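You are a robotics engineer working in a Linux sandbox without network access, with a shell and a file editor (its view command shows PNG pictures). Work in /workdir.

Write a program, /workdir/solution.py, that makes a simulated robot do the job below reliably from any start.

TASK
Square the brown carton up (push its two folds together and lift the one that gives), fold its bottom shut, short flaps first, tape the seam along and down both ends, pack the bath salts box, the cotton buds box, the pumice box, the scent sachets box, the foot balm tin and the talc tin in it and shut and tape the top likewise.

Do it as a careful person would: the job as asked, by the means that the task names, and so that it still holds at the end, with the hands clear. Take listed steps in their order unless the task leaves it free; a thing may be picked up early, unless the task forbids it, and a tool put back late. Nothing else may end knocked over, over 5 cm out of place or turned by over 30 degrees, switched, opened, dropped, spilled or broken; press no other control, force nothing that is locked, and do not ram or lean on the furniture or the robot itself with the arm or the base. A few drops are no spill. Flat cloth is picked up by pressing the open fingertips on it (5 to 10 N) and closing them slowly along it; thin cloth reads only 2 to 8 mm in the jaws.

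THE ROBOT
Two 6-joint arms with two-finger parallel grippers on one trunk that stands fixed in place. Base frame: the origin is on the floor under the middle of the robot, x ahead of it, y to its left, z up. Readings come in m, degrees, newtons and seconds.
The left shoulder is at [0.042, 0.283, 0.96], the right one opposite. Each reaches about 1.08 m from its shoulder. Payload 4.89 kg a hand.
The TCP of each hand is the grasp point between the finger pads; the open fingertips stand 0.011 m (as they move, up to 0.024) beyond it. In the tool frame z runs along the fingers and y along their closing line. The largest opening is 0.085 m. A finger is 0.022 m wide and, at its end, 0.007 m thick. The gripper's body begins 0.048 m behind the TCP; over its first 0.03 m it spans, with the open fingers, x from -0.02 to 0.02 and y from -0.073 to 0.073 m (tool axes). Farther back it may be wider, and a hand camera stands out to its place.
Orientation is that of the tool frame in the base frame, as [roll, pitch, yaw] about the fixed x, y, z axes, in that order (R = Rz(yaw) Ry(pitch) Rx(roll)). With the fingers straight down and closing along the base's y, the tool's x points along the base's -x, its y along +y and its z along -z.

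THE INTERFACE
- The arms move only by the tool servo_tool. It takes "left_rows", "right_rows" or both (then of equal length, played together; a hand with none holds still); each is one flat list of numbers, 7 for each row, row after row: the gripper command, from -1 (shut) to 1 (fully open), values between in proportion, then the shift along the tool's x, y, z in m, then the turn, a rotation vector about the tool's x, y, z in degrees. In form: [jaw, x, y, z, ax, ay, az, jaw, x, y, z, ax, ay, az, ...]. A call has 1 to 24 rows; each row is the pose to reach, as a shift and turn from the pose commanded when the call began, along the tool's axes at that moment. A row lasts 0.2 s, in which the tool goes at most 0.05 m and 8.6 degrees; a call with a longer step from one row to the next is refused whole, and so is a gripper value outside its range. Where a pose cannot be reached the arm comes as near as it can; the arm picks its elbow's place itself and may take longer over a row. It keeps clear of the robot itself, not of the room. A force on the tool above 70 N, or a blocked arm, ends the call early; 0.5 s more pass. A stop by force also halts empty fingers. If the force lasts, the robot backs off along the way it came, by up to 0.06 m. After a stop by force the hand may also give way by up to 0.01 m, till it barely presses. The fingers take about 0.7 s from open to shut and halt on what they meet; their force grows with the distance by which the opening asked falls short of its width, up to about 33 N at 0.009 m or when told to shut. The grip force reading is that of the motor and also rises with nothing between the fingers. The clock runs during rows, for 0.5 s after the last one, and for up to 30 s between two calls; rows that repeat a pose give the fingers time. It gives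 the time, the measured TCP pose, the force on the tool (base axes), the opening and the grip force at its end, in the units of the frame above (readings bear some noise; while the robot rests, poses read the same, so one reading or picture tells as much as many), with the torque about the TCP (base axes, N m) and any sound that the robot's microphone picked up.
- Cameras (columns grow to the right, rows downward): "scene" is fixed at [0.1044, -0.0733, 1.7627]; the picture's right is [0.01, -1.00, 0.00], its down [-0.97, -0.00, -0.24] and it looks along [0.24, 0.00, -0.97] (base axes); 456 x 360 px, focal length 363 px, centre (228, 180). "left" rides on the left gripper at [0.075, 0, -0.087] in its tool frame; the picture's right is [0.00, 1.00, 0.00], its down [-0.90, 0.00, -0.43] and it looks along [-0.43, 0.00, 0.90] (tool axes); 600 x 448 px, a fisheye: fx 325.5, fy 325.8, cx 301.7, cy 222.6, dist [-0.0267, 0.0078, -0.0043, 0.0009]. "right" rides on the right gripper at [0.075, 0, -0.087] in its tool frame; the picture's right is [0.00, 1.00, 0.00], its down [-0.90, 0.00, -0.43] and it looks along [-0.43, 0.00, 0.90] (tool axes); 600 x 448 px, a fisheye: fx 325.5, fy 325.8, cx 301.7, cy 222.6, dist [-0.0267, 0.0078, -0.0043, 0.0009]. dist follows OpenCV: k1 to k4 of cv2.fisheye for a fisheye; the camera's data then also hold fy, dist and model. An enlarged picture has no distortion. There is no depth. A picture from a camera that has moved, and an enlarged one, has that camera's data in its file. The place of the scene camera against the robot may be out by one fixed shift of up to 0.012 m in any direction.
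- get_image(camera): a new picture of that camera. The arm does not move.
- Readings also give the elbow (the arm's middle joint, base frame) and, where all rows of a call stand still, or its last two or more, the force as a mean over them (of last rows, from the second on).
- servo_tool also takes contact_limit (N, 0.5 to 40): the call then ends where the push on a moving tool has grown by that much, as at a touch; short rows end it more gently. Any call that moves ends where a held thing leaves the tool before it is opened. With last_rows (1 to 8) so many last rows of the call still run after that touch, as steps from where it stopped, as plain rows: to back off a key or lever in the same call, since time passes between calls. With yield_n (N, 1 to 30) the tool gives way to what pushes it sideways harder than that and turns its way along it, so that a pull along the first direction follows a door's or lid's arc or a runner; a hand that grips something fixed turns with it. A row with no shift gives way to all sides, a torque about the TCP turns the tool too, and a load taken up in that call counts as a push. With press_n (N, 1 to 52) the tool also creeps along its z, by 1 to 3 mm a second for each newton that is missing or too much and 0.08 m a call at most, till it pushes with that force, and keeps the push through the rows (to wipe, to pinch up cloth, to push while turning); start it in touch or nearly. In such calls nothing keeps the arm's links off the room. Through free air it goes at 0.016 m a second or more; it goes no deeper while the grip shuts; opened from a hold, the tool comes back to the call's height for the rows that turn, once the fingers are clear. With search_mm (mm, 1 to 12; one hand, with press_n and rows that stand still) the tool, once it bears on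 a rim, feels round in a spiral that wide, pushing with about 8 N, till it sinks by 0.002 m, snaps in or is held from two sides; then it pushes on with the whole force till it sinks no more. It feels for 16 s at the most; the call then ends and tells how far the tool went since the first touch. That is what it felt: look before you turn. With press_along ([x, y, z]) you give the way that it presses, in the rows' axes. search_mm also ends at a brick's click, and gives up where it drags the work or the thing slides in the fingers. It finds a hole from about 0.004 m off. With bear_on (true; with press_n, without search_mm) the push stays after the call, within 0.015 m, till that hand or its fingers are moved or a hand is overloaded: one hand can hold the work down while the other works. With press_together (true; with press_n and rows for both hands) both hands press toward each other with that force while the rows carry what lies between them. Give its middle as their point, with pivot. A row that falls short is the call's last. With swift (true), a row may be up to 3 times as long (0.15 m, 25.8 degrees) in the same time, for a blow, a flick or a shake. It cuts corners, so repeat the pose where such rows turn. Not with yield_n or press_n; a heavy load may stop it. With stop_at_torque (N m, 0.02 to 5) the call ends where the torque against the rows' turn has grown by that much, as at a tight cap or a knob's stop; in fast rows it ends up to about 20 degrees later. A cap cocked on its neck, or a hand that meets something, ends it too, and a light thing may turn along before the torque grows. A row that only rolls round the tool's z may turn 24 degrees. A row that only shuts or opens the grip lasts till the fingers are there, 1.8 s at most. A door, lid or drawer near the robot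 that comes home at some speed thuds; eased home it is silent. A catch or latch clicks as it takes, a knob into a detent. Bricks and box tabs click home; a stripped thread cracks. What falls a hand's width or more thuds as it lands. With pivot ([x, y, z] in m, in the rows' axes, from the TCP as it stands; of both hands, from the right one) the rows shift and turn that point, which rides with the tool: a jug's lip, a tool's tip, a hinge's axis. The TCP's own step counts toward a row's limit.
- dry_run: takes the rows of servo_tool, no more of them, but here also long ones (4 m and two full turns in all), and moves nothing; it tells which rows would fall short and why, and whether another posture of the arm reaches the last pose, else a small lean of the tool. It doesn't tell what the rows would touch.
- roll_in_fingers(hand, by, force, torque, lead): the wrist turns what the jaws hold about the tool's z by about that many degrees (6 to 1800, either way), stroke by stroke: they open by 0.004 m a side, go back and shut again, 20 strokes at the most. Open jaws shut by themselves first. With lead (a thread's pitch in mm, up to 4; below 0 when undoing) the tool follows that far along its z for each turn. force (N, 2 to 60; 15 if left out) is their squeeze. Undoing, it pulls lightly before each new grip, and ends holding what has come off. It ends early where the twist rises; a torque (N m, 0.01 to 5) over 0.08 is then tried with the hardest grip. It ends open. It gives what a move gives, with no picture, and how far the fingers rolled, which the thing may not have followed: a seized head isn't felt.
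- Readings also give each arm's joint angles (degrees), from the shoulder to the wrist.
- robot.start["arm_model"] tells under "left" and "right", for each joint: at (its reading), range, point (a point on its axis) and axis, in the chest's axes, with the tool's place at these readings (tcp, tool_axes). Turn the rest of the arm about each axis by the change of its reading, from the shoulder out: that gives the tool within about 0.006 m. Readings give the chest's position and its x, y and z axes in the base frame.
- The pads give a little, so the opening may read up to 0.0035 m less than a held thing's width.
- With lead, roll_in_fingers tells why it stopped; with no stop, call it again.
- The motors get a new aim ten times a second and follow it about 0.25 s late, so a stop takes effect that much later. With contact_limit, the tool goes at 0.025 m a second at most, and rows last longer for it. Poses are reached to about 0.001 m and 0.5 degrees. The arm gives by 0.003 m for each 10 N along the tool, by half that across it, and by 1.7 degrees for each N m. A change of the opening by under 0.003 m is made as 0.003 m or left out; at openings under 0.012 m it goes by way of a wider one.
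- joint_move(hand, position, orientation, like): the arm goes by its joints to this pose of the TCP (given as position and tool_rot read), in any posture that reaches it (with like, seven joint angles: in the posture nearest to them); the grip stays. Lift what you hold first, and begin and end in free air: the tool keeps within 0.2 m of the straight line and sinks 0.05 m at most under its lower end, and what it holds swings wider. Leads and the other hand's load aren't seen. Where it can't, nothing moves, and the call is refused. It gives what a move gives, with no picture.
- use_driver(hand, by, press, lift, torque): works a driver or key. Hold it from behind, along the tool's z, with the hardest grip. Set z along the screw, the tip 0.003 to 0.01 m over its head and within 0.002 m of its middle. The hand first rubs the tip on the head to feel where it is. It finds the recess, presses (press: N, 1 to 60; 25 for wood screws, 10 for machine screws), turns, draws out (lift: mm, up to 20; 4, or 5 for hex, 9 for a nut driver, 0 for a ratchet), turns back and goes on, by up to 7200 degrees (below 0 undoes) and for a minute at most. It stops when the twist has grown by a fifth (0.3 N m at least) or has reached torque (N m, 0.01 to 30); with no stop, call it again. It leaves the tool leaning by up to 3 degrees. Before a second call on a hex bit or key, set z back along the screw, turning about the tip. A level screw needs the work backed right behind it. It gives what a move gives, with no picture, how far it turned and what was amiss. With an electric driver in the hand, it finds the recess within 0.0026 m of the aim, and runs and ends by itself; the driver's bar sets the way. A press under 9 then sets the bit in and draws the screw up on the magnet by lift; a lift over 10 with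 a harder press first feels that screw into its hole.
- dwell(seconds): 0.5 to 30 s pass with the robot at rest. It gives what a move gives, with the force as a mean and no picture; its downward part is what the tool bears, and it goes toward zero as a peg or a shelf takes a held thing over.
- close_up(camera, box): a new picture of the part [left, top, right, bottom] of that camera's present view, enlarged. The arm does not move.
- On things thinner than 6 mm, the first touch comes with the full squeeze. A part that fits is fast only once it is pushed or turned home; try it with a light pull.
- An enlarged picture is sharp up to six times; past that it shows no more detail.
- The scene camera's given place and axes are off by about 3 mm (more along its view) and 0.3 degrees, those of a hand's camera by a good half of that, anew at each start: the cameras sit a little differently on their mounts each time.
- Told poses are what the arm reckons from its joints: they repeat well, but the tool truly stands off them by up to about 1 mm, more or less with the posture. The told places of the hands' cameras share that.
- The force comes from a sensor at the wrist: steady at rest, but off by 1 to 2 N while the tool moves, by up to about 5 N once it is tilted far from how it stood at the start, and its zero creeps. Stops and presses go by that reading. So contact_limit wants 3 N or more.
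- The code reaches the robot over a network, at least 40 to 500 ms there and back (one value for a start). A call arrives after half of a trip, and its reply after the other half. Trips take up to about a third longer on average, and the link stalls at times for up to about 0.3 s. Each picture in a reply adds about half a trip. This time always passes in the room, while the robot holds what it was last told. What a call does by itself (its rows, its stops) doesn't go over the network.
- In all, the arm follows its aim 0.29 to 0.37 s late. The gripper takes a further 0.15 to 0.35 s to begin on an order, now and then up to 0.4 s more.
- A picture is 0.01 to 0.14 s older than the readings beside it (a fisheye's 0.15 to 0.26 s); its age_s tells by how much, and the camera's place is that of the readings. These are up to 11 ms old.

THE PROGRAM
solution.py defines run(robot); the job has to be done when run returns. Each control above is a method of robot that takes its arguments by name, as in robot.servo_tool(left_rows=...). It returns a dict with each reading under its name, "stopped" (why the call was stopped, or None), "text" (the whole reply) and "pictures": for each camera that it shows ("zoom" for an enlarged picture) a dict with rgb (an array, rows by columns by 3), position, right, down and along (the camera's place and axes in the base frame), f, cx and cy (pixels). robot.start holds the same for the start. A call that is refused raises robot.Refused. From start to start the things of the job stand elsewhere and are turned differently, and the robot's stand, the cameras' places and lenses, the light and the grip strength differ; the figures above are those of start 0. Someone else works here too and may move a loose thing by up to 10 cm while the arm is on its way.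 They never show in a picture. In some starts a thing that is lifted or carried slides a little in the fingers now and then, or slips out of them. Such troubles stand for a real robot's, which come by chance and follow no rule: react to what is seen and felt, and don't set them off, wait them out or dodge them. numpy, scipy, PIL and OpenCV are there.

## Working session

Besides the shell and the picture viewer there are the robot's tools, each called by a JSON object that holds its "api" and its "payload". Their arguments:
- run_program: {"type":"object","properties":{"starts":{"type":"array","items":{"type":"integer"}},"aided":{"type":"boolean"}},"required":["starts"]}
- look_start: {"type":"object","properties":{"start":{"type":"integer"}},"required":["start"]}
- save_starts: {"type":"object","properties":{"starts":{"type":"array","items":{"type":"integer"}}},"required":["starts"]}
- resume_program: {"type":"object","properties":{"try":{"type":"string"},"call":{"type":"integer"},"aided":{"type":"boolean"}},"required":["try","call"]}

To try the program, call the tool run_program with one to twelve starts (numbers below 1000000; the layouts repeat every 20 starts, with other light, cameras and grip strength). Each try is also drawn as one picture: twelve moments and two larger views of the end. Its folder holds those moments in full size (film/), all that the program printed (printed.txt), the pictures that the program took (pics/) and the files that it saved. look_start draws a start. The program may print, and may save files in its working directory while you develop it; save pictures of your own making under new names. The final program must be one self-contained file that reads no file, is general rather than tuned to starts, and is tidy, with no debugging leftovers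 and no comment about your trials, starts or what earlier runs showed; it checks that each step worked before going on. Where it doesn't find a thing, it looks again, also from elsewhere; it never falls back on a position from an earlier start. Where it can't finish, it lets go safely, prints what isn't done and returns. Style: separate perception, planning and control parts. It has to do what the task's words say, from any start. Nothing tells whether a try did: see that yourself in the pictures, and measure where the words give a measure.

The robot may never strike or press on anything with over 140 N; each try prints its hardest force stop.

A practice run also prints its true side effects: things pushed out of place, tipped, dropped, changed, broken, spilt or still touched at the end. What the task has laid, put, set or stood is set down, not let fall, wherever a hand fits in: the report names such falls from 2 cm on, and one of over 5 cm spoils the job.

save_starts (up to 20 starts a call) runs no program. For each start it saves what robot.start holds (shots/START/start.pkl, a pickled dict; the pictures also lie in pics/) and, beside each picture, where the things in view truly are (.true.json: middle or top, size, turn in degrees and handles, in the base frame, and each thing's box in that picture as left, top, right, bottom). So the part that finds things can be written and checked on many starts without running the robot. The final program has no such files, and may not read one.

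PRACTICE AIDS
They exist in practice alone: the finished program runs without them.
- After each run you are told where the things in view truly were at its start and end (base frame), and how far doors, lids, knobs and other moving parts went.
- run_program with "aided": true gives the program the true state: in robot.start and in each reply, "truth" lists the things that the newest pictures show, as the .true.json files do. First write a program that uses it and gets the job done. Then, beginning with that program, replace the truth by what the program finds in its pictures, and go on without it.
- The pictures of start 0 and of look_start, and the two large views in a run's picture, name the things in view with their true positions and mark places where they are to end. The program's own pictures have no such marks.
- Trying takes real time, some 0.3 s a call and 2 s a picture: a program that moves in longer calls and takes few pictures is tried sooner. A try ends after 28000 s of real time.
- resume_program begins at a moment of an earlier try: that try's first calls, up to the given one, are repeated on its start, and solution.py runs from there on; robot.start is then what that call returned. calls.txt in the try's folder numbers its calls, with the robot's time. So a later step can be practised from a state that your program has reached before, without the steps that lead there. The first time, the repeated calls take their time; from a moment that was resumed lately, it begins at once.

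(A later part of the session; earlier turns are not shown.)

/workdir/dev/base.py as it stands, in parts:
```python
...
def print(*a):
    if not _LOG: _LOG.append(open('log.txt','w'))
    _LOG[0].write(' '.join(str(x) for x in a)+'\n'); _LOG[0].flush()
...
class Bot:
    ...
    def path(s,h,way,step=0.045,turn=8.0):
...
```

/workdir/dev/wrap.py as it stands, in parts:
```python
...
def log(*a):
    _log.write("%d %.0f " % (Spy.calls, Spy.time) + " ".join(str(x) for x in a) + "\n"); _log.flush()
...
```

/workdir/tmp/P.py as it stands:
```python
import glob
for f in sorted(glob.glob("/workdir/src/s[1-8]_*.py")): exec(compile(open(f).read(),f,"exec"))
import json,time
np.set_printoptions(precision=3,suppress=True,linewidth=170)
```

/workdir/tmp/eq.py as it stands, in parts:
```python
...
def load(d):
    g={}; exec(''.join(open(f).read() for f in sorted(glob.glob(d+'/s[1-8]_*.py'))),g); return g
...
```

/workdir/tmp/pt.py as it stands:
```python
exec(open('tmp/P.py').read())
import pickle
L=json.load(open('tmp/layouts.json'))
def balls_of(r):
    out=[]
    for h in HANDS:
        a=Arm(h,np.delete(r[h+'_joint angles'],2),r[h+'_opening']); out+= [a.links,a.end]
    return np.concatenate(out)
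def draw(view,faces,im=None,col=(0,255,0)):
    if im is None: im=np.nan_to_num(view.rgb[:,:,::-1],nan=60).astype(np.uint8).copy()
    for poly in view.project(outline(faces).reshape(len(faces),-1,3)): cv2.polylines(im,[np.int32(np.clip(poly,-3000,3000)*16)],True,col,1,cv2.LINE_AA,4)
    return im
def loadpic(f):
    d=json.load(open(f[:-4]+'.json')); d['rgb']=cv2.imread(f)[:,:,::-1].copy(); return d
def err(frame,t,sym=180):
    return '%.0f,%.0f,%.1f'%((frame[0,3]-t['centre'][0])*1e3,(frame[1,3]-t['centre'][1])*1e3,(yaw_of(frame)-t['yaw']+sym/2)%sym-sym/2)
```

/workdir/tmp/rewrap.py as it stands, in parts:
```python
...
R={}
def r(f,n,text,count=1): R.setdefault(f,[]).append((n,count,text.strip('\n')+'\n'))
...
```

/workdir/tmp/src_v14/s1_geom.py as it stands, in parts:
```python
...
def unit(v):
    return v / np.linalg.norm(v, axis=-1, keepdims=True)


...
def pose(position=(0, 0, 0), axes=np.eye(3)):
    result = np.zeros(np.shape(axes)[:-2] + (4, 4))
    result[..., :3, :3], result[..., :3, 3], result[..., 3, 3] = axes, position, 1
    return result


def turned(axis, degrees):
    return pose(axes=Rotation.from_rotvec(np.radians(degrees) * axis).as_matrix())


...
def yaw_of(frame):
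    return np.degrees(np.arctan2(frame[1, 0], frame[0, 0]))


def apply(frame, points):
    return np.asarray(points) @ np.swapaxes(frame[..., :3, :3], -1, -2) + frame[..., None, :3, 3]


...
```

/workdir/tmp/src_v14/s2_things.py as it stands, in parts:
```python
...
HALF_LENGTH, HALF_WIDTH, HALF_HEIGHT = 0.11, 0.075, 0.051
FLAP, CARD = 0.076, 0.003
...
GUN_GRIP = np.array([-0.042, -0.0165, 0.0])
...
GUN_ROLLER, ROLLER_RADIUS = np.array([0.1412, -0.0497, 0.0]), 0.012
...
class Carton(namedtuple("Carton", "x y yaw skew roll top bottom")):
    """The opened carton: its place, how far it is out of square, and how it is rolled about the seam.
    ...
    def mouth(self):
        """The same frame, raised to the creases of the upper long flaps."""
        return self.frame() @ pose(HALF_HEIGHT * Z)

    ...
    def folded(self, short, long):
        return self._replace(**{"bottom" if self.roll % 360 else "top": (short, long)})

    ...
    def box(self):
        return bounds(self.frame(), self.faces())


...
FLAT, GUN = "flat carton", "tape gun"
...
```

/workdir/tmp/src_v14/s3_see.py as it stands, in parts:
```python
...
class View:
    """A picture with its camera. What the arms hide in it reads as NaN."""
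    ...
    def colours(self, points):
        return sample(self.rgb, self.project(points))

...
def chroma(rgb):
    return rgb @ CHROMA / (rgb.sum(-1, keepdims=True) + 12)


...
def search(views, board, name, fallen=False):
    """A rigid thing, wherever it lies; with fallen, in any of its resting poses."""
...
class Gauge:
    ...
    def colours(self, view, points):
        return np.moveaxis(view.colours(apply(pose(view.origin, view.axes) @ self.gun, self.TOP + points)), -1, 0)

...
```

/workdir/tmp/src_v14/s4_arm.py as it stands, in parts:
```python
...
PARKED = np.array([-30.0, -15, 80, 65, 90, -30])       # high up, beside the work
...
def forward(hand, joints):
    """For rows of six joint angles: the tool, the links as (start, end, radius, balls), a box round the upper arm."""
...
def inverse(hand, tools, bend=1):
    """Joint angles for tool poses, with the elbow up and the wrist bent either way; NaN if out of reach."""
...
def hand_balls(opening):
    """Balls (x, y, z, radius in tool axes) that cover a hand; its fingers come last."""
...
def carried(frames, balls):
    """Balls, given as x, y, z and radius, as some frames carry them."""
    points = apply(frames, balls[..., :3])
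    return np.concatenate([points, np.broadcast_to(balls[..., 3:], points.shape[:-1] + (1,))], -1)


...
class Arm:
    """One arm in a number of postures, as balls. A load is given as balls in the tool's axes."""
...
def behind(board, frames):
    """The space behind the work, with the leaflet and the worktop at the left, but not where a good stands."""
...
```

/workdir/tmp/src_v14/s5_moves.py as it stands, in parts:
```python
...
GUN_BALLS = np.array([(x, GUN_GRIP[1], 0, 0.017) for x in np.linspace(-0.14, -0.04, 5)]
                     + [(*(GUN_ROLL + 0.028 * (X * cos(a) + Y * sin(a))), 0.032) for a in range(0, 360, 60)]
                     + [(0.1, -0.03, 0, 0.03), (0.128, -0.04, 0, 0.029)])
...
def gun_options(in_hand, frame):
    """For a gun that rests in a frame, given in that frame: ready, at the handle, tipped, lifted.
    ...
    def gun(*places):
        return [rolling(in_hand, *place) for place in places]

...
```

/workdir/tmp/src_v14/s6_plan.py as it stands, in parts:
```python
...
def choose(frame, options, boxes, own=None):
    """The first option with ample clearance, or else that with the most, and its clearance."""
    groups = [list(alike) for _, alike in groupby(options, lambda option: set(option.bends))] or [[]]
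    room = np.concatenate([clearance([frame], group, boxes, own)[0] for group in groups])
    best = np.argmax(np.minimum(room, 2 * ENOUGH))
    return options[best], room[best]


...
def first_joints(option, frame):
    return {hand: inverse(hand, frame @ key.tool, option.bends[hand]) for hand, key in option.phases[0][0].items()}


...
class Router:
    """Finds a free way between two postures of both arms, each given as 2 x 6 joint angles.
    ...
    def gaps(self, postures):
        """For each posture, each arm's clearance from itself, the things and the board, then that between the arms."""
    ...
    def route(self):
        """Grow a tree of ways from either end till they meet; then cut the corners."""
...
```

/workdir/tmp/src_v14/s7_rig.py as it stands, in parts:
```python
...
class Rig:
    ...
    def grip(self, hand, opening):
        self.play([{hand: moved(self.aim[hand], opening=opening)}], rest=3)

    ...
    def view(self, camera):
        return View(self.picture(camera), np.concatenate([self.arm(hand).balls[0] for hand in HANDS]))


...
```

```bash
cd /workdir; awk '$1>=408 && $1<=470' runs/059_start86/log.txt | cut -c1-230
```

```text
408 1020   MSG heard: rip, snap, rip
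408 1020 tape/lay_strip/press/go l z900 e4.1 F[ 7.1  4.9 -2.5] T[ 6.5 -6.  -0.6] o22.4 g36
409 1026   MSG heard: snap
409 1026 tape/lay_strip/go l z1054 e2.5 F[ 1.9  0.1 -4.1] T[ 1.  -2.  -1.5] o22.4 g36
410 1028 tape/lay_strip/back_off r z918 e10.0 F[-0.5 -1.8 -0.4] T[ 2.2  0.  -1.5] o17.6 g0
411 1028 gauge du 0.5 dw -12.9 true du 3.2 dw -11.3
412 1032   MSG heard: thud
412 1032   MSG stopped in row 13 (left hand): the force on the tool passed its limit at 70 N (the readings are from after the stop); the commanded pose is now the measured one
412 1032 SETBACK <run_path>.Setback: stopped in row 13 (left hand): the force on the tool passed its limit at 70 N (the readings are from after the stop); the commanded pose is now the measured one ['tape', 'empty_hands', '<lambda
413 1034 empty_hands/let_go/grip l z1046 e2.0 F[2.8 0.8 0.5] T[-0.3 -0.4 -3.5] o85.0 g0
415 1039   route ok crossing ['left'] [-0.1 -0.3  0.5  0.4  0.1  0.2  0.2  0.  -0.   0.  -0.  -0.3]
417 1039 find_carton sup 0.72 merit 2.74 [657.1  55.7] yaw -136.2 skew 0.0 roll 0 [90 90] [90 90] moved [ 1.8 -0. ] |  c[657.   53.5 800. ] dir 43.7 c[657.  53. 800.] dir -44.5 kBf=90 ktf=90 kw=92 fBf=90 ftf=90 ltf=90 lw=88 rBf=90
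417 1039 find_carton sup 0.71 merit 2.47 [657.7  56.8] yaw -136.5 skew 0.0 roll 0 [85 48] [90 90] moved [2.4 1. ] |  c[657.   53.5 800. ] dir 43.7 c[657.  53. 800.] dir -44.5 kBf=90 ktf=90 kw=92 fBf=90 ftf=90 ltf=90 lw=88 rBf=90 r
417 1039 search sup 0.29 merit -0.14 up 1.00 tape gun [932. 380.] 39.7 err [-6. 68.] 21.7 (1.3s)
429 1063 near sup 0.13 tape gun [856.6 272.5] -3.3 err [-81.4 -39.5] -21.3
429 1063 search sup 0.91 merit 1.87 up 0.00 tape gun [937.7 315.5] 18.3 err [-0.3  3.5] 0.3 (2.3s)
432 1078 set_right/tip_over l z796 e0.5 F[0.1 0.9 0.9] T[-1.3  0.4  0.3] o59.2 g0
433 1080 set_right/tip_over l z796 e0.5 F[ 0.2 -0.1  0.4] T[ 0.  -0.2 -0.6] o34.0 g36
434 1087 set_right/tip_over l z802 e0.2 F[ 0.2  2.  -0.5] T[-6.   4.2  0.9] o34.0 g36
435 1089 set_right/tip_over l z802 e0.3 F[-0.5  1.2  3.3] T[-3.8  0.9  0.2] o48.0 g5
436 1091   MSG stopped in row 7 (left hand): the held thing left the tool; the commanded pose is now the measured one
437 1092 set_right/tip_over l z849 e0.0 F[-0.1  1.7  3.2] T[-4.3 -0.2  0.5] o46.0 g0
441 1100 near sup 0.27 tape gun [935.2 308.7] 15.8 err [50.2 -4.3] 2.8
441 1100 search sup 0.93 merit 2.69 up 1.00 tape gun [884.2 314.3] 13.0 err [-0.8  1.3] 0.0 (1.5s)
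443 1107 near sup 0.83 tape gun [884.7 314.8] 13.1 err [-0.3  1.8] 0.1
444 1108 set_right/take_gun l z807 e1.0 F[-0.1  1.   0.8] T[-1.3 -0.1  0.2] o55.2 g0
445 1110 set_right/take_gun l z778 e0.8 F[0.  1.  0.7] T[-1.3  0.1  0.3] o55.2 g0
446 1113 set_right/take_gun/grip l z778 e0.9 F[-0.4  1.4  1. ] T[-2.5  0.1  0.6] o22.0 g36
447 1113 gauge du -0.0 dw -0.0 true du 0.6 dw -1.3
448 1117 set_right/take_gun l z832 e0.6 F[ 2.4  0.7 -3.8] T[-1.7  3.4 -2.7] o22.0 g36
449 1119 set_right/take_gun l z902 e0.5 F[ 1.9  0.3 -4.4] T[-2.3  3.2 -2. ] o22.0 g36
450 1119 gauge du -1.0 dw 23.4 true du -0.1 dw -4.7
452 1124 set_right/empty_hands/put_gun_down l z837 e0.4 F[ 2.3  0.8 -3.9] T[-0.8  3.8 -2.3] o22.0 g36
453 1128 set_right/empty_hands/put_gun_down l z784 e1.3 F[ 0.3  1.4 -0.5] T[-3.2  0.   1.4] o22.0 g36
454 1130   MSG stopped in row 6 (left hand): the force on the tool changed by as much as was asked; the commanded pose now lies on the row's line, as far along as the tool got
454 1130 set_right/empty_hands/put_gun_down/put_down l z779 e0.0 F[ 0.3  0.7 -2.6] T[-0.8  2.2  0.1] o22.0 g35
455 1132 empty_hands/put_gun_down/put_down/let_go/grip l z779 e0.1 F[0.1 1.2 1. ] T[-1.7  0.3  0.4] o55.5 g0
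456 1134 set_right/empty_hands/put_gun_down/put_down l z848 e0.3 F[0.1 0.7 0.3] T[-0.9  0.4  0.1] o55.5 g0
462 1149 near sup 0.90 tape gun [904.4 330.1] -48.4 err [0.4 1.1] -0.4
462 1149 search sup 0.90 merit 2.54 up 1.00 tape gun [904.4 330.1] -48.5 err [0.4 1.1] -0.5 (1.5s)
465 1155 find_carton sup 0.79 merit 3.25 [655.5  54.5] yaw -136.6 skew 0.0 roll 0 [90 90] [90 90] moved [-1.6 -1.2] |  c[657.   53.5 800. ] dir 43.7 c[657.  53. 800.] dir -44.5 ktf=90 kw=92 fBf=90 ftf=90 ltf=90 lw=88 rBf=90 rtf=90
468 1158 tape_seen [1.0, 1.0, 1.0] (0.0s)
468 1158 === STEP 17
```

```bash
cd /workdir; cat > tmp/lat.py <<'E'
exec(open('tmp/pt.py').read())
import os,re,sys
for d in sorted(glob.glob('runs/04[4-9]_start*')+glob.glob('runs/05[0-9]_start*')+glob.glob('runs/06*_start*')):
    if len(sys.argv)>1 and not any(a in d for a in sys.argv[1:]): continue
    if not os.path.exists(d+'/log.txt'): continue
    lines=open(d+'/log.txt').read().split('\n')
    G=[(int(l.split()[0]),[float(x) for x in re.findall(r'-?\d+\.\d',l)]) for l in lines if ' gauge ' in l and 'true' in l]
    if not G: continue
    S=[(int(l.split()[0]),re.search(r'\[.*\]',l)[0]) for l in lines if 'tape_seen' in l]
    last=None; out=[]
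    for n,g in G:
        f=d+'/v%04d.pkl'%n
        if not os.path.exists(f): continue
        v=pickle.load(open(f,'rb'))
        if 'lay_strip' not in v['who']: continue
        T={t['name']:t for t in v['truth']}
        # carton truth: nearest later picture with both end walls
        C=None
        for f2 in sorted(glob.glob(d+'/v*.pkl')):
            if int(f2[-8:-4])<n: continue
            T2={t['name']:t for t in pickle.load(open(f2,'rb'))['truth'] or []}
            if 'brown carton left wall' in T2 and 'brown carton right wall' in T2: C=[np.array(T2['brown carton %s wall'%s]['centre']) for s in('left','right')]; break
        if C is None or 'red tape gun' not in T: continue
        u=unit((C[0]-C[1])*(1,1,0)); w=np.cross(Z,u); c=np.array(T['red tape gun']['centre']); h=np.array(T['red tape gun']['handles'][0])
        mid=(C[0]+C[1])/2; lc,lh=(c-mid)@w,(h-mid)@w
        out.append('#%d g%.0f t%.0f du%.0f s%.0f lat c%.0f h%.0f R%.0f'%(n,g[1],g[3],g[2],(c-mid)@u*1e3,lc*1e3,lh*1e3,(lc+(lc-lh)*1.5)*1e3))
        if (c-mid)@u>-0.05: print(d[5:],' | '.join(out),next((s for m,s in S if m>n),'')); out=[]
E
python3 tmp/lat.py
```

```text
048_start10 #99 g-11 t-7 du4 s-285 lat c4 h8 R-2 | #130 g-10 t-6 du4 s30 lat c4 h1 R8 [1.0, 1.0, 1.0]
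048_start10 #387 g-18 t-24 du6 s-283 lat c-7 h4 R-23 | #418 g-17 t-18 du6 s29 lat c1 h-1 R4 [1.0, 1.0, 1.0]
048_start12 #111 g-4 t-7 du6 s-282 lat c-6 h-3 R-10 | #139 g-3 t-2 du7 s27 lat c4 h3 R5 [1.0, 1.0, 1.0]
048_start12 #387 g-3 t-6 du6 s-283 lat c-2 h1 R-7 | #428 g-3 t-1 du7 s27 lat c1 h-0 R3 [1.0, 1.0, 1.0]
048_start13 #121 g1 t1 du6 s-282 lat c3 h2 R3 | #154 g3 t3 du5 s29 lat c2 h1 R4 [1.0, 1.0, 1.0]
048_start13 #385 g2 t-1 du6 s-283 lat c-2 h-1 R-2 | #420 g3 t3 du6 s29 lat c2 h0 R3 [1.0, 1.0, 1.0]
048_start14 #92 g-2 t-4 du0 s-289 lat c1 h3 R-2 | #126 g2 t2 du1 s29 lat c4 h2 R6 [1.0, 1.0, 1.0]
048_start14 #360 g-1 t-2 du1 s-289 lat c1 h2 R-1 | #392 g3 t1 du1 s29 lat c3 h3 R4 [1.0, 1.0, 1.0]
048_start15 #111 g-3 t-6 du2 s-252 lat c28 h32 R21 | #143 g-1 t-1 du3 s63 lat c22 h22 R22 [1.0, 1.0, 1.0]
048_start17 #98 g-4 t-4 du5 s-284 lat c2 h4 R-2 | #130 g1 t-0 du5 s30 lat c5 h3 R8 [1.0, 1.0, 1.0]
048_start17 #411 g-4 t-6 du4 s-281 lat c2 h6 R-5 | #445 g3 t-1 du4 s29 lat c2 h1 R4 [1.0, 1.0, 1.0]
048_start18 #96 g2 t-2 du-4 s-293 lat c7 h10 R3 | #131 g8 t4 du-4 s31 lat c3 h2 R4 [1.0, 1.0, 1.0]
048_start19 #95 g-5 t-4 du2 s-285 lat c1 h4 R-3 | #128 g-3 t-1 du2 s31 lat c4 h3 R6 [1.0, 1.0, 1.0]
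048_start23 #124 g-0 t2 du5 s283 lat c-12 h-13 R-10 [1.0, 1.0, 1.0]
048_start23 #162 g3 t2 du5 s-30 lat c-1 h-1 R-2 [1.0, 1.0, 1.0]
048_start23 #397 g1 t1 du5 s282 lat c-2 h-3 R-1 [1.0, 1.0, 1.0]
048_start23 #426 g4 t3 du4 s-31 lat c-1 h0 R-2 [1.0, 1.0, 1.0]
048_start27 #134 g-8 t-3 du0 s-288 lat c8 h11 R3 | #166 g-7 t-4 du1 s28 lat c5 h3 R8 [1.0, 1.0, 1.0]
048_start27 #413 g-5 t-0 du-1 s-286 lat c1 h2 R0 | #447 g6 t-1 du-1 s28 lat c6 h3 R9 [1.0, 1.0, 1.0]
048_start41 #109 g1 t-0 du-0 s-289 lat c0 h0 R1 | #143 g0 t4 du-0 s29 lat c2 h1 R3 [1.0, 1.0, 1.0]
048_start41 #379 g1 t-1 du-1 s-284 lat c3 h4 R1 | #414 g-0 t4 du-1 s30 lat c1 h-0 R3 [1.0, 1.0, 1.0]
048_start9 #114 g-2 t-2 du-1 s-284 lat c1 h3 R-1 | #145 g-2 t1 du-1 s30 lat c3 h2 R5 [1.0, 1.0, 1.0]
059_start82 #99 g9 t1 du8 s-285 lat c3 h3 R2 | #132 g9 t3 du8 s34 lat c-6 h-3 R-9 [1.0, 1.0, 1.0]
059_start82 #374 g-2 t-2 du2 s-286 lat c1 h2 R-1 | #407 g0 t-2 du2 s29 lat c1 h1 R2 [1.0, 1.0, 1.0]
059_start86 #96 g-5 t-2 du-1 s-288 lat c5 h7 R3 | #132 g-3 t-3 du1 s30 lat c3 h3 R5 [1.0, 1.0, 1.0]
059_start86 #369 g-8 t-5 du0 s-285 lat c1 h4 R-3 | #402 g-7 t-4 du1 s27 lat c4 h3 R7 [1.0, 1.0, 1.0]
059_start90 #101 g-8 t-1 du5 s-282 lat c18 h22 R13 | #134 g-6 t-0 du4 s32 lat c-2 h-6 R4 [1.0, 1.0, 1.0]
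059_start90 #352 g-7 t-1 du5 s-284 lat c-2 h-2 R-2 | #385 g-3 t0 du5 s31 lat c6 h2 R12 [0.91, 1.0, 0.0]
059_start90 #439 g-8 t-1 du5 s-283 lat c2 h2 R2 | #469 g-5 t2 du5 s29 lat c5 h1 R12 [1.0, 1.0, 0.5]
059_start90 #522 g-6 t2 du5 s-281 lat c5 h4 R5 | #552 g-2 t3 du5 s29 lat c7 h2 R14 [1.0, 1.0, 0.33]
059_start90 #605 g-7 t-1 du5 s-281 lat c4 h4 R3 | #637 g-2 t-0 du5 s29 lat c4 h1 R9 [1.0, 1.0, 1.0]
059_start91 #97 g-4 t-3 du2 s-288 lat c2 h4 R-2 | #133 g-0 t1 du3 s30 lat c9 h8 R12 [1.0, 1.0, 1.0]
059_start91 #351 g-5 t-2 du3 s-285 lat c1 h2 R-1 | #384 g-1 t-0 du4 s29 lat c3 h2 R5 [1.0, 1.0, 1.0]
```

```bash
cd /workdir
cat > tmp/tc.py <<'E'
exec(open('tmp/pt.py').read())
import sys
def contrast(view,carton,points,normal):
    m=carton.mouth()
    lines=apply(m,points[:,None]+np.outer((-0.055,-0.05,-0.045,-0.04,-0.01,-0.006,0.006,0.01,0.04,0.045,0.05,0.055),Y))
    a,mid,b=np.moveaxis(np.median((chroma(view.colours(lines))@unit(np.array([0.8,0.6]))).reshape(len(points),3,4),-1),1,0)
    facing=unit(view.origin-lines[:,5])@m[:3,:3]@normal
    return mid-np.maximum(a,b),facing
for d in sorted(glob.glob('runs/05[4-9]_start*')):
    groups={}
    fs=sorted(glob.glob(d+'/v*.pkl'))
    faces=[]
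    if fs:
        prev=[]
        for f in fs:
            v=pickle.load(open(f,'rb')); prev.append(v)
            if 'taped' in v['who'] and 'taped' in prev[-2]['who'] and 'taped' not in prev[-3]['who']:
                faces.append((f[-8:-4],[View(p['picture'],p['balls']) for p in prev[-4:]],Carton(*v['carton'])))
            prev=prev[-5:]
    elif glob.glob(d+'/faces.pkl'):
        faces=[(p[0].split('/')[-1][:3],[View(loadpic(x)) for x in p],Carton(*c)) for _,p,c in pickle.load(open(d+'/faces.pkl','rb'))]
    for n,vs,c in faces:
        parts=[(np.linspace((-0.1,0,CARD),(0.1,0,CARD),11),Z)]+[(e*(HALF_LENGTH+CARD)-np.outer(np.linspace(0.012,0.036,5),Z),e) for e in (X,-X)]
        out=[]
        for P,N in parts:
            C,F=np.array([contrast(v,c,P,N) for v in vs]).transpose(1,0,2)
            C=np.nan_to_num(C,nan=-1)
            out.append(np.where(F>0.35,C,-1).max(0).min() if N is Z else C[np.argmax(F.mean(1))].min())
            if N is not Z: out.append(F.mean(1).max())
        flag='  <<<' if min(out[0],out[1],out[3])<0.045 else ''
        if flag or len(sys.argv)>1: print(d[5:],n,np.round(out,3),flag)
        else: print('.',end='')
E
time python3 tmp/tc.py
```

```text
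.............................055_start68 0155 [ 0.156  0.179  0.553 -1.     0.583]   <<<
...................056_start75 0161 [ 0.019  0.226  0.547 -0.008  0.555]   <<<
..............058_start82 195 [-0.009 -0.     0.191 -0.321  0.356]   <<<
...............058_start90 447 [-0.01   0.167  0.427 -0.007  0.437]   <<<
058_start90 536 [ 0.207  0.17   0.432 -0.002  0.44 ]   <<<
058_start90 626 [ 0.207  0.175  0.433 -0.005  0.44 ]   <<<
058_start90 717 [ 0.202  0.184  0.433 -0.001  0.441]   <<<
...........059_start90 0409 [ 0.002  0.171  0.424 -0.009  0.434]   <<<
059_start90 0491 [ 0.205  0.182  0.429 -0.003  0.437]   <<<
059_start90 0574 [ 0.207  0.182  0.435 -0.008  0.44 ]   <<<
...
real	0m11.069s
user	0m5.921s
sys	0m1.980s
```

```bash
cd /workdir; ls runs/059_start86/film; cat > tmp/b86.py <<'E'
exec(open('tmp/pt.py').read())
for n in (411,416):
    v=pickle.load(open('runs/059_start86/v%04d.pkl'%n,'rb')); print(n,v['who'],np.round(v['picture']['position'],3),[ (t['name'],t['centre'],t.get('yaw'),t.get('tilt')) for t in v['truth'] if 'gun' in t['name'] or 'leaflet' in t['name']], v['carton'])
    print(v['board'][:2,3],yaw_of(v['board']))
E
python3 tmp/b86.py; sed -n 405,416p runs/059_start86/calls.txt; cat runs/059_start86/printed.txt; cat src/s4_arm.py | sed -n 60,170p; sed -n '/^class Router/,$p' src/s6_plan.py
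```

```text
00_0s.png
01_48s.png
02_103s.png
03_161s.png
04_248s.png
05_397s.png
06_574s.png
07_651s.png
08_731s.png
09_876s.png
10_979s.png
11_1174s.png
411 tape/empty_hands/put_gun_down/gun_as_held [0.834 0.344 1.117] [('red tape gun', [0.832, 0.223, 1.026], -133.0, 92), ('carton leaflet', [0.776, -0.24, 0.873], -136.0, 0)] (np.float64(0.6553300544317251), np.float64(0.055733668272574616), np.float64(-136.43740378742078), 0, 0, (90, 90), (90, 90))
[0.662 0.103] -45.89505590338462
416 take_stock/locate_carton/look/view/view [0.76  0.238 1.166] [('carton leaflet', [0.776, -0.24, 0.873], -136.0, 0), ('red tape gun', [0.938, 0.312, 0.797], 18.0, 90)] (np.float64(0.6553300544317251), np.float64(0.055733668272574616), np.float64(-136.43740378742078), 0, 0, (90, 90), (90, 90))
[0.662 0.103] -45.89505590338462
405 1013.8 s servo_tool
406 1015.5 s servo_tool
407 1017.7 s servo_tool
408 1020.0 s servo_tool
409 1025.6 s servo_tool
410 1028.2 s servo_tool
411 1028.4 s get_image
412 1031.7 s servo_tool
413 1033.9 s servo_tool
414 1036.1 s servo_tool
415 1038.9 s servo_tool
416 1039.1 s get_image

    centre = tools[..., :3, 3] - HAND_LENGTH * z - SHOULDER[hand]
    with np.errstate(invalid="ignore", divide="ignore"):
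        heading = np.arctan2(centre[..., 1], centre[..., 0])
        heading = heading + side * np.arcsin(WRIST_OFFSET / np.linalg.norm(centre[..., :2], axis=-1))
        out = X * np.cos(heading)[..., None] + Y * np.sin(heading)[..., None]
        across = np.cross(Z, out)
        wrist = np.expand_dims(bend, -1) * unit(np.cross(z, across))
        reach, rise = dot(centre - WRIST * wrist, out), (centre - WRIST * wrist)[..., 2]
        elbow = np.arccos((reach ** 2 + rise ** 2 - UPPER_ARM ** 2 - FOREARM ** 2) / (2 * UPPER_ARM * FOREARM))
        lift = np.arctan2(reach, rise) - np.arctan2(FOREARM * np.sin(elbow), UPPER_ARM + FOREARM * np.cos(elbow))
        pitch = lift + elbow + np.pi / 2 - np.arctan2(dot(wrist, out), wrist[..., 2])
        swing = bend * np.arccos(-side * dot(across, z))
        roll = np.arctan2(side * dot(np.cross(z, wrist), x), -dot(wrist, x))
        joints = np.degrees(np.stack([-side * heading, lift, elbow, pitch, swing, roll], -1))
        joints[..., 3] = (joints[..., 3] + 76.5) % 360 - 76.5
    return joints


def joint_room(joints):
    """What is left before a joint meets its limit; a degree counts as two millimetres."""
    return 0.002 * np.nan_to_num(np.minimum(joints - JOINT_LOW, JOINT_HIGH - joints).min(-1), nan=-90)


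@lru_cache(maxsize=None)
def hand_balls(opening):
    """Balls (x, y, z, radius in tool axes) that cover a hand; its fingers come last."""
    half, tip = opening / 2, finger_length(opening)
    knuckle = np.array([np.interp(opening, [0, 0.05], [0.054, 0.061]),
                        np.interp(opening, [0, 0.05, MOST_OPEN], [-0.066, -0.079, -0.089])])
    link = np.linspace(knuckle, (half + 0.023, tip - 0.051), 3)
    balls = [(0, 0, -0.16, 0.039), (0, 0, -0.125, 0.039), (0.08, 0, -0.1, 0.021), (0.052, 0, -0.117, 0.01),
             (-0.04, 0, -0.095, 0.018), (-0.04, 0, -0.112, 0.018), (0, 0.02, -0.078, 0.021), (0, -0.02, -0.078, 0.021)]
    balls += [(x, side * y, z, 0.008) for x in (-0.008, 0.008) for side in (1, -1) for y, z in link]
    balls += [(x, side * (half + y), tip - back, r) for x in (-0.005, 0.005) for side in (1, -1)
              for y, back, r in ((0.0065, 0.034, 0.007), (0.0065, 0.019, 0.007), (0.004, 0.005, 0.005))]
    return np.array(balls)


def carried(frames, balls):
    """Balls, given as x, y, z and radius, as some frames carry them."""
    points = apply(frames, balls[..., :3])
    return np.concatenate([points, np.broadcast_to(balls[..., 3:], points.shape[:-1] + (1,))], -1)


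def box_gap(balls, boxes):
    """Least gap between a set of balls and some boxes, for each row of balls."""
    gap = np.full(balls.shape[:-2], np.inf)
    for box in boxes:
        over = np.abs(apply(np.linalg.inv(box.frame), balls[..., :3])) - box.half
        distance = np.linalg.norm(np.maximum(over, 0), axis=-1) + np.minimum(over.max(-1), 0)
        gap = np.minimum(gap, (distance - balls[..., 3]).min(-1, initial=np.inf))
    return gap


def ball_gap(first, second):
    """Least gap between two sets of balls, for each row of them."""
    first, second = np.float32(first), np.float32(second)
    a, b = first[..., :3], second[..., :3]
    square = (a * a).sum(-1)[..., None] + (b * b).sum(-1)[..., None, :] - 2 * a @ np.swapaxes(b, -1, -2)
    return (np.sqrt(np.maximum(square, 0)) - first[..., 3:] - second[..., None, :, 3]).min((-1, -2))


class Arm:
    """One arm in a number of postures, as balls. A load is given as balls in the tool's axes."""

    def __init__(self, hand, joints, openings, load=None):
        tools, links, self.hull = forward(hand, np.nan_to_num(joints))
        self.joints, self.tools = joints, tools
        self.links = np.concatenate([
            np.insert(np.moveaxis(np.linspace(start, end, count), 0, -2), 3, radius + LINK_MARGIN, -1)
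            for start, end, radius, count in links], -2)
        self.end = carried(tools, np.array([hand_balls(round(opening, 3)) for opening in np.ravel(openings).tolist()]))
        self.body = np.concatenate([self.links, self.end[:, PALM]], -2)
        if load is not None:
            self.end = np.concatenate([self.end, carried(tools, load)], -2)
        self.balls = np.concatenate([self.links, self.end], -2)
        self.wide = carried(tools, hand_balls(MOST_OPEN))

    def gap(self, other):
        """The robot itself takes its fingers for open and its upper arms for boxes."""
        gaps = [ball_gap(self.balls, other.balls)]
        for one, two in ((self, other), (other, self)):
            gaps += [ball_gap(one.wide, two.links), box_gap(one.links[:, FROM_ELBOW], [two.hull]),
                     box_gap(one.wide, [two.hull]) - LINK_MARGIN]
        return np.minimum.reduce(gaps)

    def own_room(self):
        """Clearance from its joints' limits, from itself and from the trunk."""
        return np.minimum.reduce([
            joint_room(self.joints),
            ball_gap(self.end, self.links[:, :35]) + LINK_MARGIN,       # hand and arm
            ball_gap(self.links[:, 35:], self.links[:, :13]),           # wrist and shoulder
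            box_gap(self.balls[:, FROM_ELBOW], TRUNK)])


def level_room(balls):
    """Clearance from the level of the board."""
    return (balls[..., 2] - balls[..., 3]).min(-1) - BOARD_Z


def behind(board, frames):
    """The space behind the work, with the leaflet and the worktop at the left, but not where a good stands."""
    places = [y for frame in frames for x, y in [(np.linalg.inv(board) @ frame)[:2, 3]] if x > BOARD_HALF[0] and y < 0]
    ends = np.array([max(places, default=-0.52) + 0.06, 0.2])
    middle, half = board @ pose(ends.mean() * Y), np.ptp(ends) / 2
    return [Box(middle @ pose((0.2425, 0, 0.1245)) @ turned(Y, 27) @ pose(0.04 * X), np.array([0.04, half, 0.149])),
            Box(middle @ pose((0.38, 0, 0.122)), np.array([0.07, half, 0.135])),
            Box(board @ pose((0.625, 0.955, -0.09)), np.array([0.4, 0.5, 0.2]))]


class Router:
    """Finds a free way between two postures of both arms, each given as 2 x 6 joint angles.

    With on_edge, the left hand stays near level, as the gun in it must. With a board, loads stay over it.
    """

    def __init__(self, start, goal, openings, loads, on_edge, boxes, board=None):
        self.ends, self.boxes, self.board = np.array([start, goal]), boxes, board
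        self.openings, self.loads, self.on_edge = openings, loads, on_edge
        if not np.isfinite(self.ends).all():
            raise Setback("a pose is out of the arms' reach")
        self.at_ends, self.wanted = self.gaps(self.ends), PLENTY

    def gaps(self, postures):
        """For each posture, each arm's clearance from itself, the things and the board, then that between the arms."""
        arms = [Arm(hand, postures[:, i], self.openings[hand], self.loads[hand]) for i, hand in enumerate(HANDS)]
        gaps = [gap for arm in arms for gap in (arm.own_room(), box_gap(arm.balls, self.boxes), level_room(arm.balls))]
        if self.on_edge:
            gaps[0] = np.minimum(gaps[0], PLENTY + 0.3 * (cos(GUN_TIP - 3) - np.abs(arms[0].tools[:, 2, 2])))
        for i, load in enumerate(self.loads[hand] for hand in HANDS):
            if load is not None and self.board is not None:
                middle = apply(np.linalg.inv(self.board) @ arms[i].tools, load[:, :3]).mean(1)
                inside = (BOARD_HALF + 0.015 - np.abs(middle[:, :2])).min(-1)
                gaps[3 * i + 2] = np.minimum(gaps[3 * i + 2], 0.3 * inside)
        return np.column_stack(gaps + [arms[0].gap(arms[1])])

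    def free(self, postures):
        """Near the ends, hardly more clearance is asked for than there is at the ends themselves."""
        away = span(postures[:, None], self.ends)
        away = np.concatenate([np.repeat(away, 3, -1), away.max(-1, keepdims=True)], -1)
        needed = np.minimum(self.wanted, (self.at_ends - 0.003 + 5 * self.wanted * away).min(1))
        return (self.gaps(postures) > needed).all(-1)

    @staticmethod
    def line(first, second, step=0.02):
        return np.linspace(first, second, int(span(first, second).max() / step) + 2)[1:]

    def advance(self, first, second):
        """The farthest free posture on the line toward second, and whether that is second itself."""
        line = self.line(first, second)
        count = np.argmin(np.append(self.free(line), False))
        return (second, True) if count == len(line) else (line[count - 2] if count > 1 else first, False)

    def route(self):
        """Grow a tree of ways from either end till they meet; then cut the corners."""
        random, trees = np.random.default_rng(0), [[[end]] for end in self.ends]
        spread = np.array([1, 1, 1, 2, 2, 2]) * (span(*self.ends) > 0)[:, None]
        target = self.ends[0]
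        for attempt in range(1500):
            self.wanted, chains = np.interp(attempt, (100, 600), (PLENTY, ENOUGH)), []
            for tree in trees if attempt % 2 == 0 else trees[::-1]:
                chain = min(tree, key=lambda known: span(known[-1], target).sum())
                target, met = self.advance(chain[-1], target)
                chains.append(chain + [target])
                tree.append(chains[-1])
            if met:
                first, second = chains[::1 - 2 * (attempt % 2)]
                return self.shortened(first + second[::-1], random)
            target = self.ends[0] + random.random() * (self.ends[1] - self.ends[0])
            target += random.normal(size=(2, 6)) * spread * random.uniform(3, 35)
            target = np.clip(target, JOINT_LOW, JOINT_HIGH)
        if self.board is None:
            raise Setback("there is no free way for the arms")
        return Router(*self.ends, self.openings, self.loads, self.on_edge, self.boxes).route()

    def shortened(self, corners, random):
        path = np.concatenate([corners[:1]] + [self.line(*pair) for pair in zip(corners, corners[1:])])
        for _ in range(40 * (len(corners) > 5)):
            first, last = np.sort(random.integers(-len(path) // 4, len(path) * 5 // 4, 2).clip(0, len(path) - 1))
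            line = self.line(path[first], path[last])
            if len(line) < last - first and self.free(line).all():
                path = np.concatenate([path[:first + 1], line, path[last + 1:]])
        return path
```

```bash
cd /workdir; python3 - <<'E'
import cv2,numpy as np,pickle
a=cv2.imread('runs/059_start86/film/10_979s.png'); b=cv2.imread('runs/059_start86/film/11_1174s.png')
P=[pickle.load(open('runs/059_start86/v%04d.pkl'%n,'rb'))['picture']['rgb'][:,:,::-1] for n in (411,416,417)]
top=np.zeros((400,1800,3),np.uint8); top[:,:1280]=np.hstack([a,b])
cv2.imwrite('tmp/m2.png',np.vstack([top,np.hstack(P)]))
E
cat > tmp/b86.py <<'E'
exec(open('tmp/pt.py').read())
d='runs/059_start86/'
v=pickle.load(open(d+'v0411.pkl','rb')); st=pickle.load(open(d+'state16.pkl','rb'))
board,frames,c,_,g,packed,_=st; grip=g[0]; place=frames[GUN]
p=v['picture']; R=np.column_stack([p[k] for k in('right','down','along')]); M=np.column_stack([(0,1,0),(-0.9,0,-0.43),(-0.43,0,0.9)])
Rt=Rotation.from_matrix(R@np.linalg.inv(M)).as_matrix(); tool=pose(np.array(p['position'])-Rt@(0.075,0,-0.087),Rt)
jl=inverse('left',tool,-1); print(jl)
n=len(Arm('left',jl[None],0.02).links[0]); B=v['balls']; nl=len(Arm('left',jl[None],0.02,carried(grip,GUN_BALLS)).balls[0])
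print('left balls match',np.abs(Arm('left',jl[None],0.02).links[0]-B[:n]).max())
E=B[nl+n:nl+n+8]; H=hand_balls(0.018)[:8,:3]; r,_=Rotation.align_vectors(E[:,:3]-E[:,:3].mean(0),H-H.mean(0)); tr=pose(E[:,:3].mean(0)-r.apply(H.mean(0)),r.as_matrix())
jr=min((inverse('right',tr,b) for b in (1,-1)),key=lambda j:np.nan_to_num(np.abs(Arm('right',j[None],0.02).links[0]-B[nl:nl+n]).max(),nan=9)); print(jr)
carton=Carton(*v['carton']); boxes=behind(board,g[3].values())+[carton.box(),carton.folded(85,48).box()]
ih=grip@pose(GUN_GRIP)@turned(Y,np.degrees(0.0129/0.183))@pose(-GUN_GRIP)
opt,room=choose(place,gun_options(ih,place),boxes); goal=first_joints(opt._replace(phases=[opt.phases[3]]),place)['left']
load=carried(grip,GUN_BALLS)
ro=Router(np.array([jl,jr]),np.array([goal,PARKED]),{'left':0.022,'right':0.018},{'left':load,'right':None},True,boxes,board); path=ro.route()
for q in path[::4]:
    t=forward('left',q[:1])[0][0]; gun=t@grip
    print(np.int32(q[0]),t[:3,3],'gun',gun[:3,3],'roller',apply(gun,[GUN_ROLLER])[0],np.round(ro.gaps(q[None])[0],3))
E
python3 tmp/b86.py
```

```text
[-13.067  37.845  72.464  17.013 -29.427  32.241]
left balls match 0.0009062935981152265
[  16.3   54.3   41.6   65.2   72.  -152.6]
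[-13  37  72  17 -29  32] [0.86  0.252 1.053] gun [0.832 0.227 1.028] roller [0.799 0.203 0.884] [ 0.121  0.064  0.047  0.039 -0.009  0.144  0.14 ]
[-13  38  70  17 -26  28] [0.862 0.251 1.054] gun [0.835 0.228 1.027] roller [0.811 0.211 0.88 ] [0.118 0.078 0.046 0.047 0.011 0.144 0.162]
[-13  40  67  19 -21  21] [0.865 0.25  1.056] gun [0.84  0.232 1.023] roller [0.837 0.228 0.873] [0.111 0.093 0.046 0.065 0.022 0.144 0.22 ]
[-14  43  64  21 -16  15] [0.866 0.25  1.056] gun [0.845 0.237 1.018] roller [0.863 0.245 0.87 ] [0.105 0.096 0.046 0.073 0.042 0.144 0.287]
[-15  45  61  22 -10   8] [0.865 0.252 1.053] gun [0.849 0.243 1.012] roller [0.891 0.26  0.869] [0.099 0.103 0.046 0.078 0.086 0.144 0.358]
[-15  47  58  24  -5   1] [0.863 0.256 1.048] gun [0.853 0.251 1.004] roller [0.917 0.274 0.871] [0.093 0.114 0.047 0.083 0.086 0.144 0.396]
[-16  49  55  26   0  -5] [0.86  0.261 1.041] gun [0.857 0.26  0.996] roller [0.942 0.285 0.876] [0.086 0.129 0.048 0.089 0.099 0.144 0.396]
[-16  51  52  28   4 -12] [0.856 0.268 1.031] gun [0.86  0.27  0.986] roller [0.965 0.295 0.883] [0.08  0.14  0.049 0.094 0.122 0.144 0.396]
[-17  53  48  29  10 -19] [0.852 0.278 1.02 ] gun [0.863 0.281 0.976] roller [0.985 0.302 0.892] [0.074 0.153 0.051 0.1   0.148 0.144 0.397]
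[-17  55  45  31  15 -25] [0.847 0.289 1.006] gun [0.865 0.294 0.965] roller [1.    0.307 0.901] [0.067 0.146 0.049 0.105 0.173 0.144 0.399]
[-18  57  42  33  20 -32] [0.842 0.302 0.991] gun [0.867 0.307 0.953] roller [1.01  0.31  0.912] [0.061 0.14  0.046 0.109 0.195 0.144 0.401]
[-19  59  39  34  26 -39] [0.838 0.317 0.974] gun [0.868 0.321 0.941] roller [1.016 0.312 0.921] [0.055 0.139 0.043 0.108 0.216 0.144 0.404]
[-19  61  36  36  31 -46] [0.833 0.334 0.956] gun [0.868 0.336 0.928] roller [1.016 0.313 0.929] [0.049 0.141 0.041 0.106 0.234 0.144 0.408]
[-20  64  33  38  36 -53] [0.829 0.354 0.937] gun [0.868 0.353 0.914] roller [1.011 0.314 0.935] [0.042 0.147 0.037 0.105 0.254 0.144 0.412]
[-20  66  29  39  42 -60] [0.825 0.375 0.917] gun [0.866 0.37  0.899] roller [1.001 0.315 0.938] [0.036 0.156 0.034 0.104 0.277 0.144 0.416]
```

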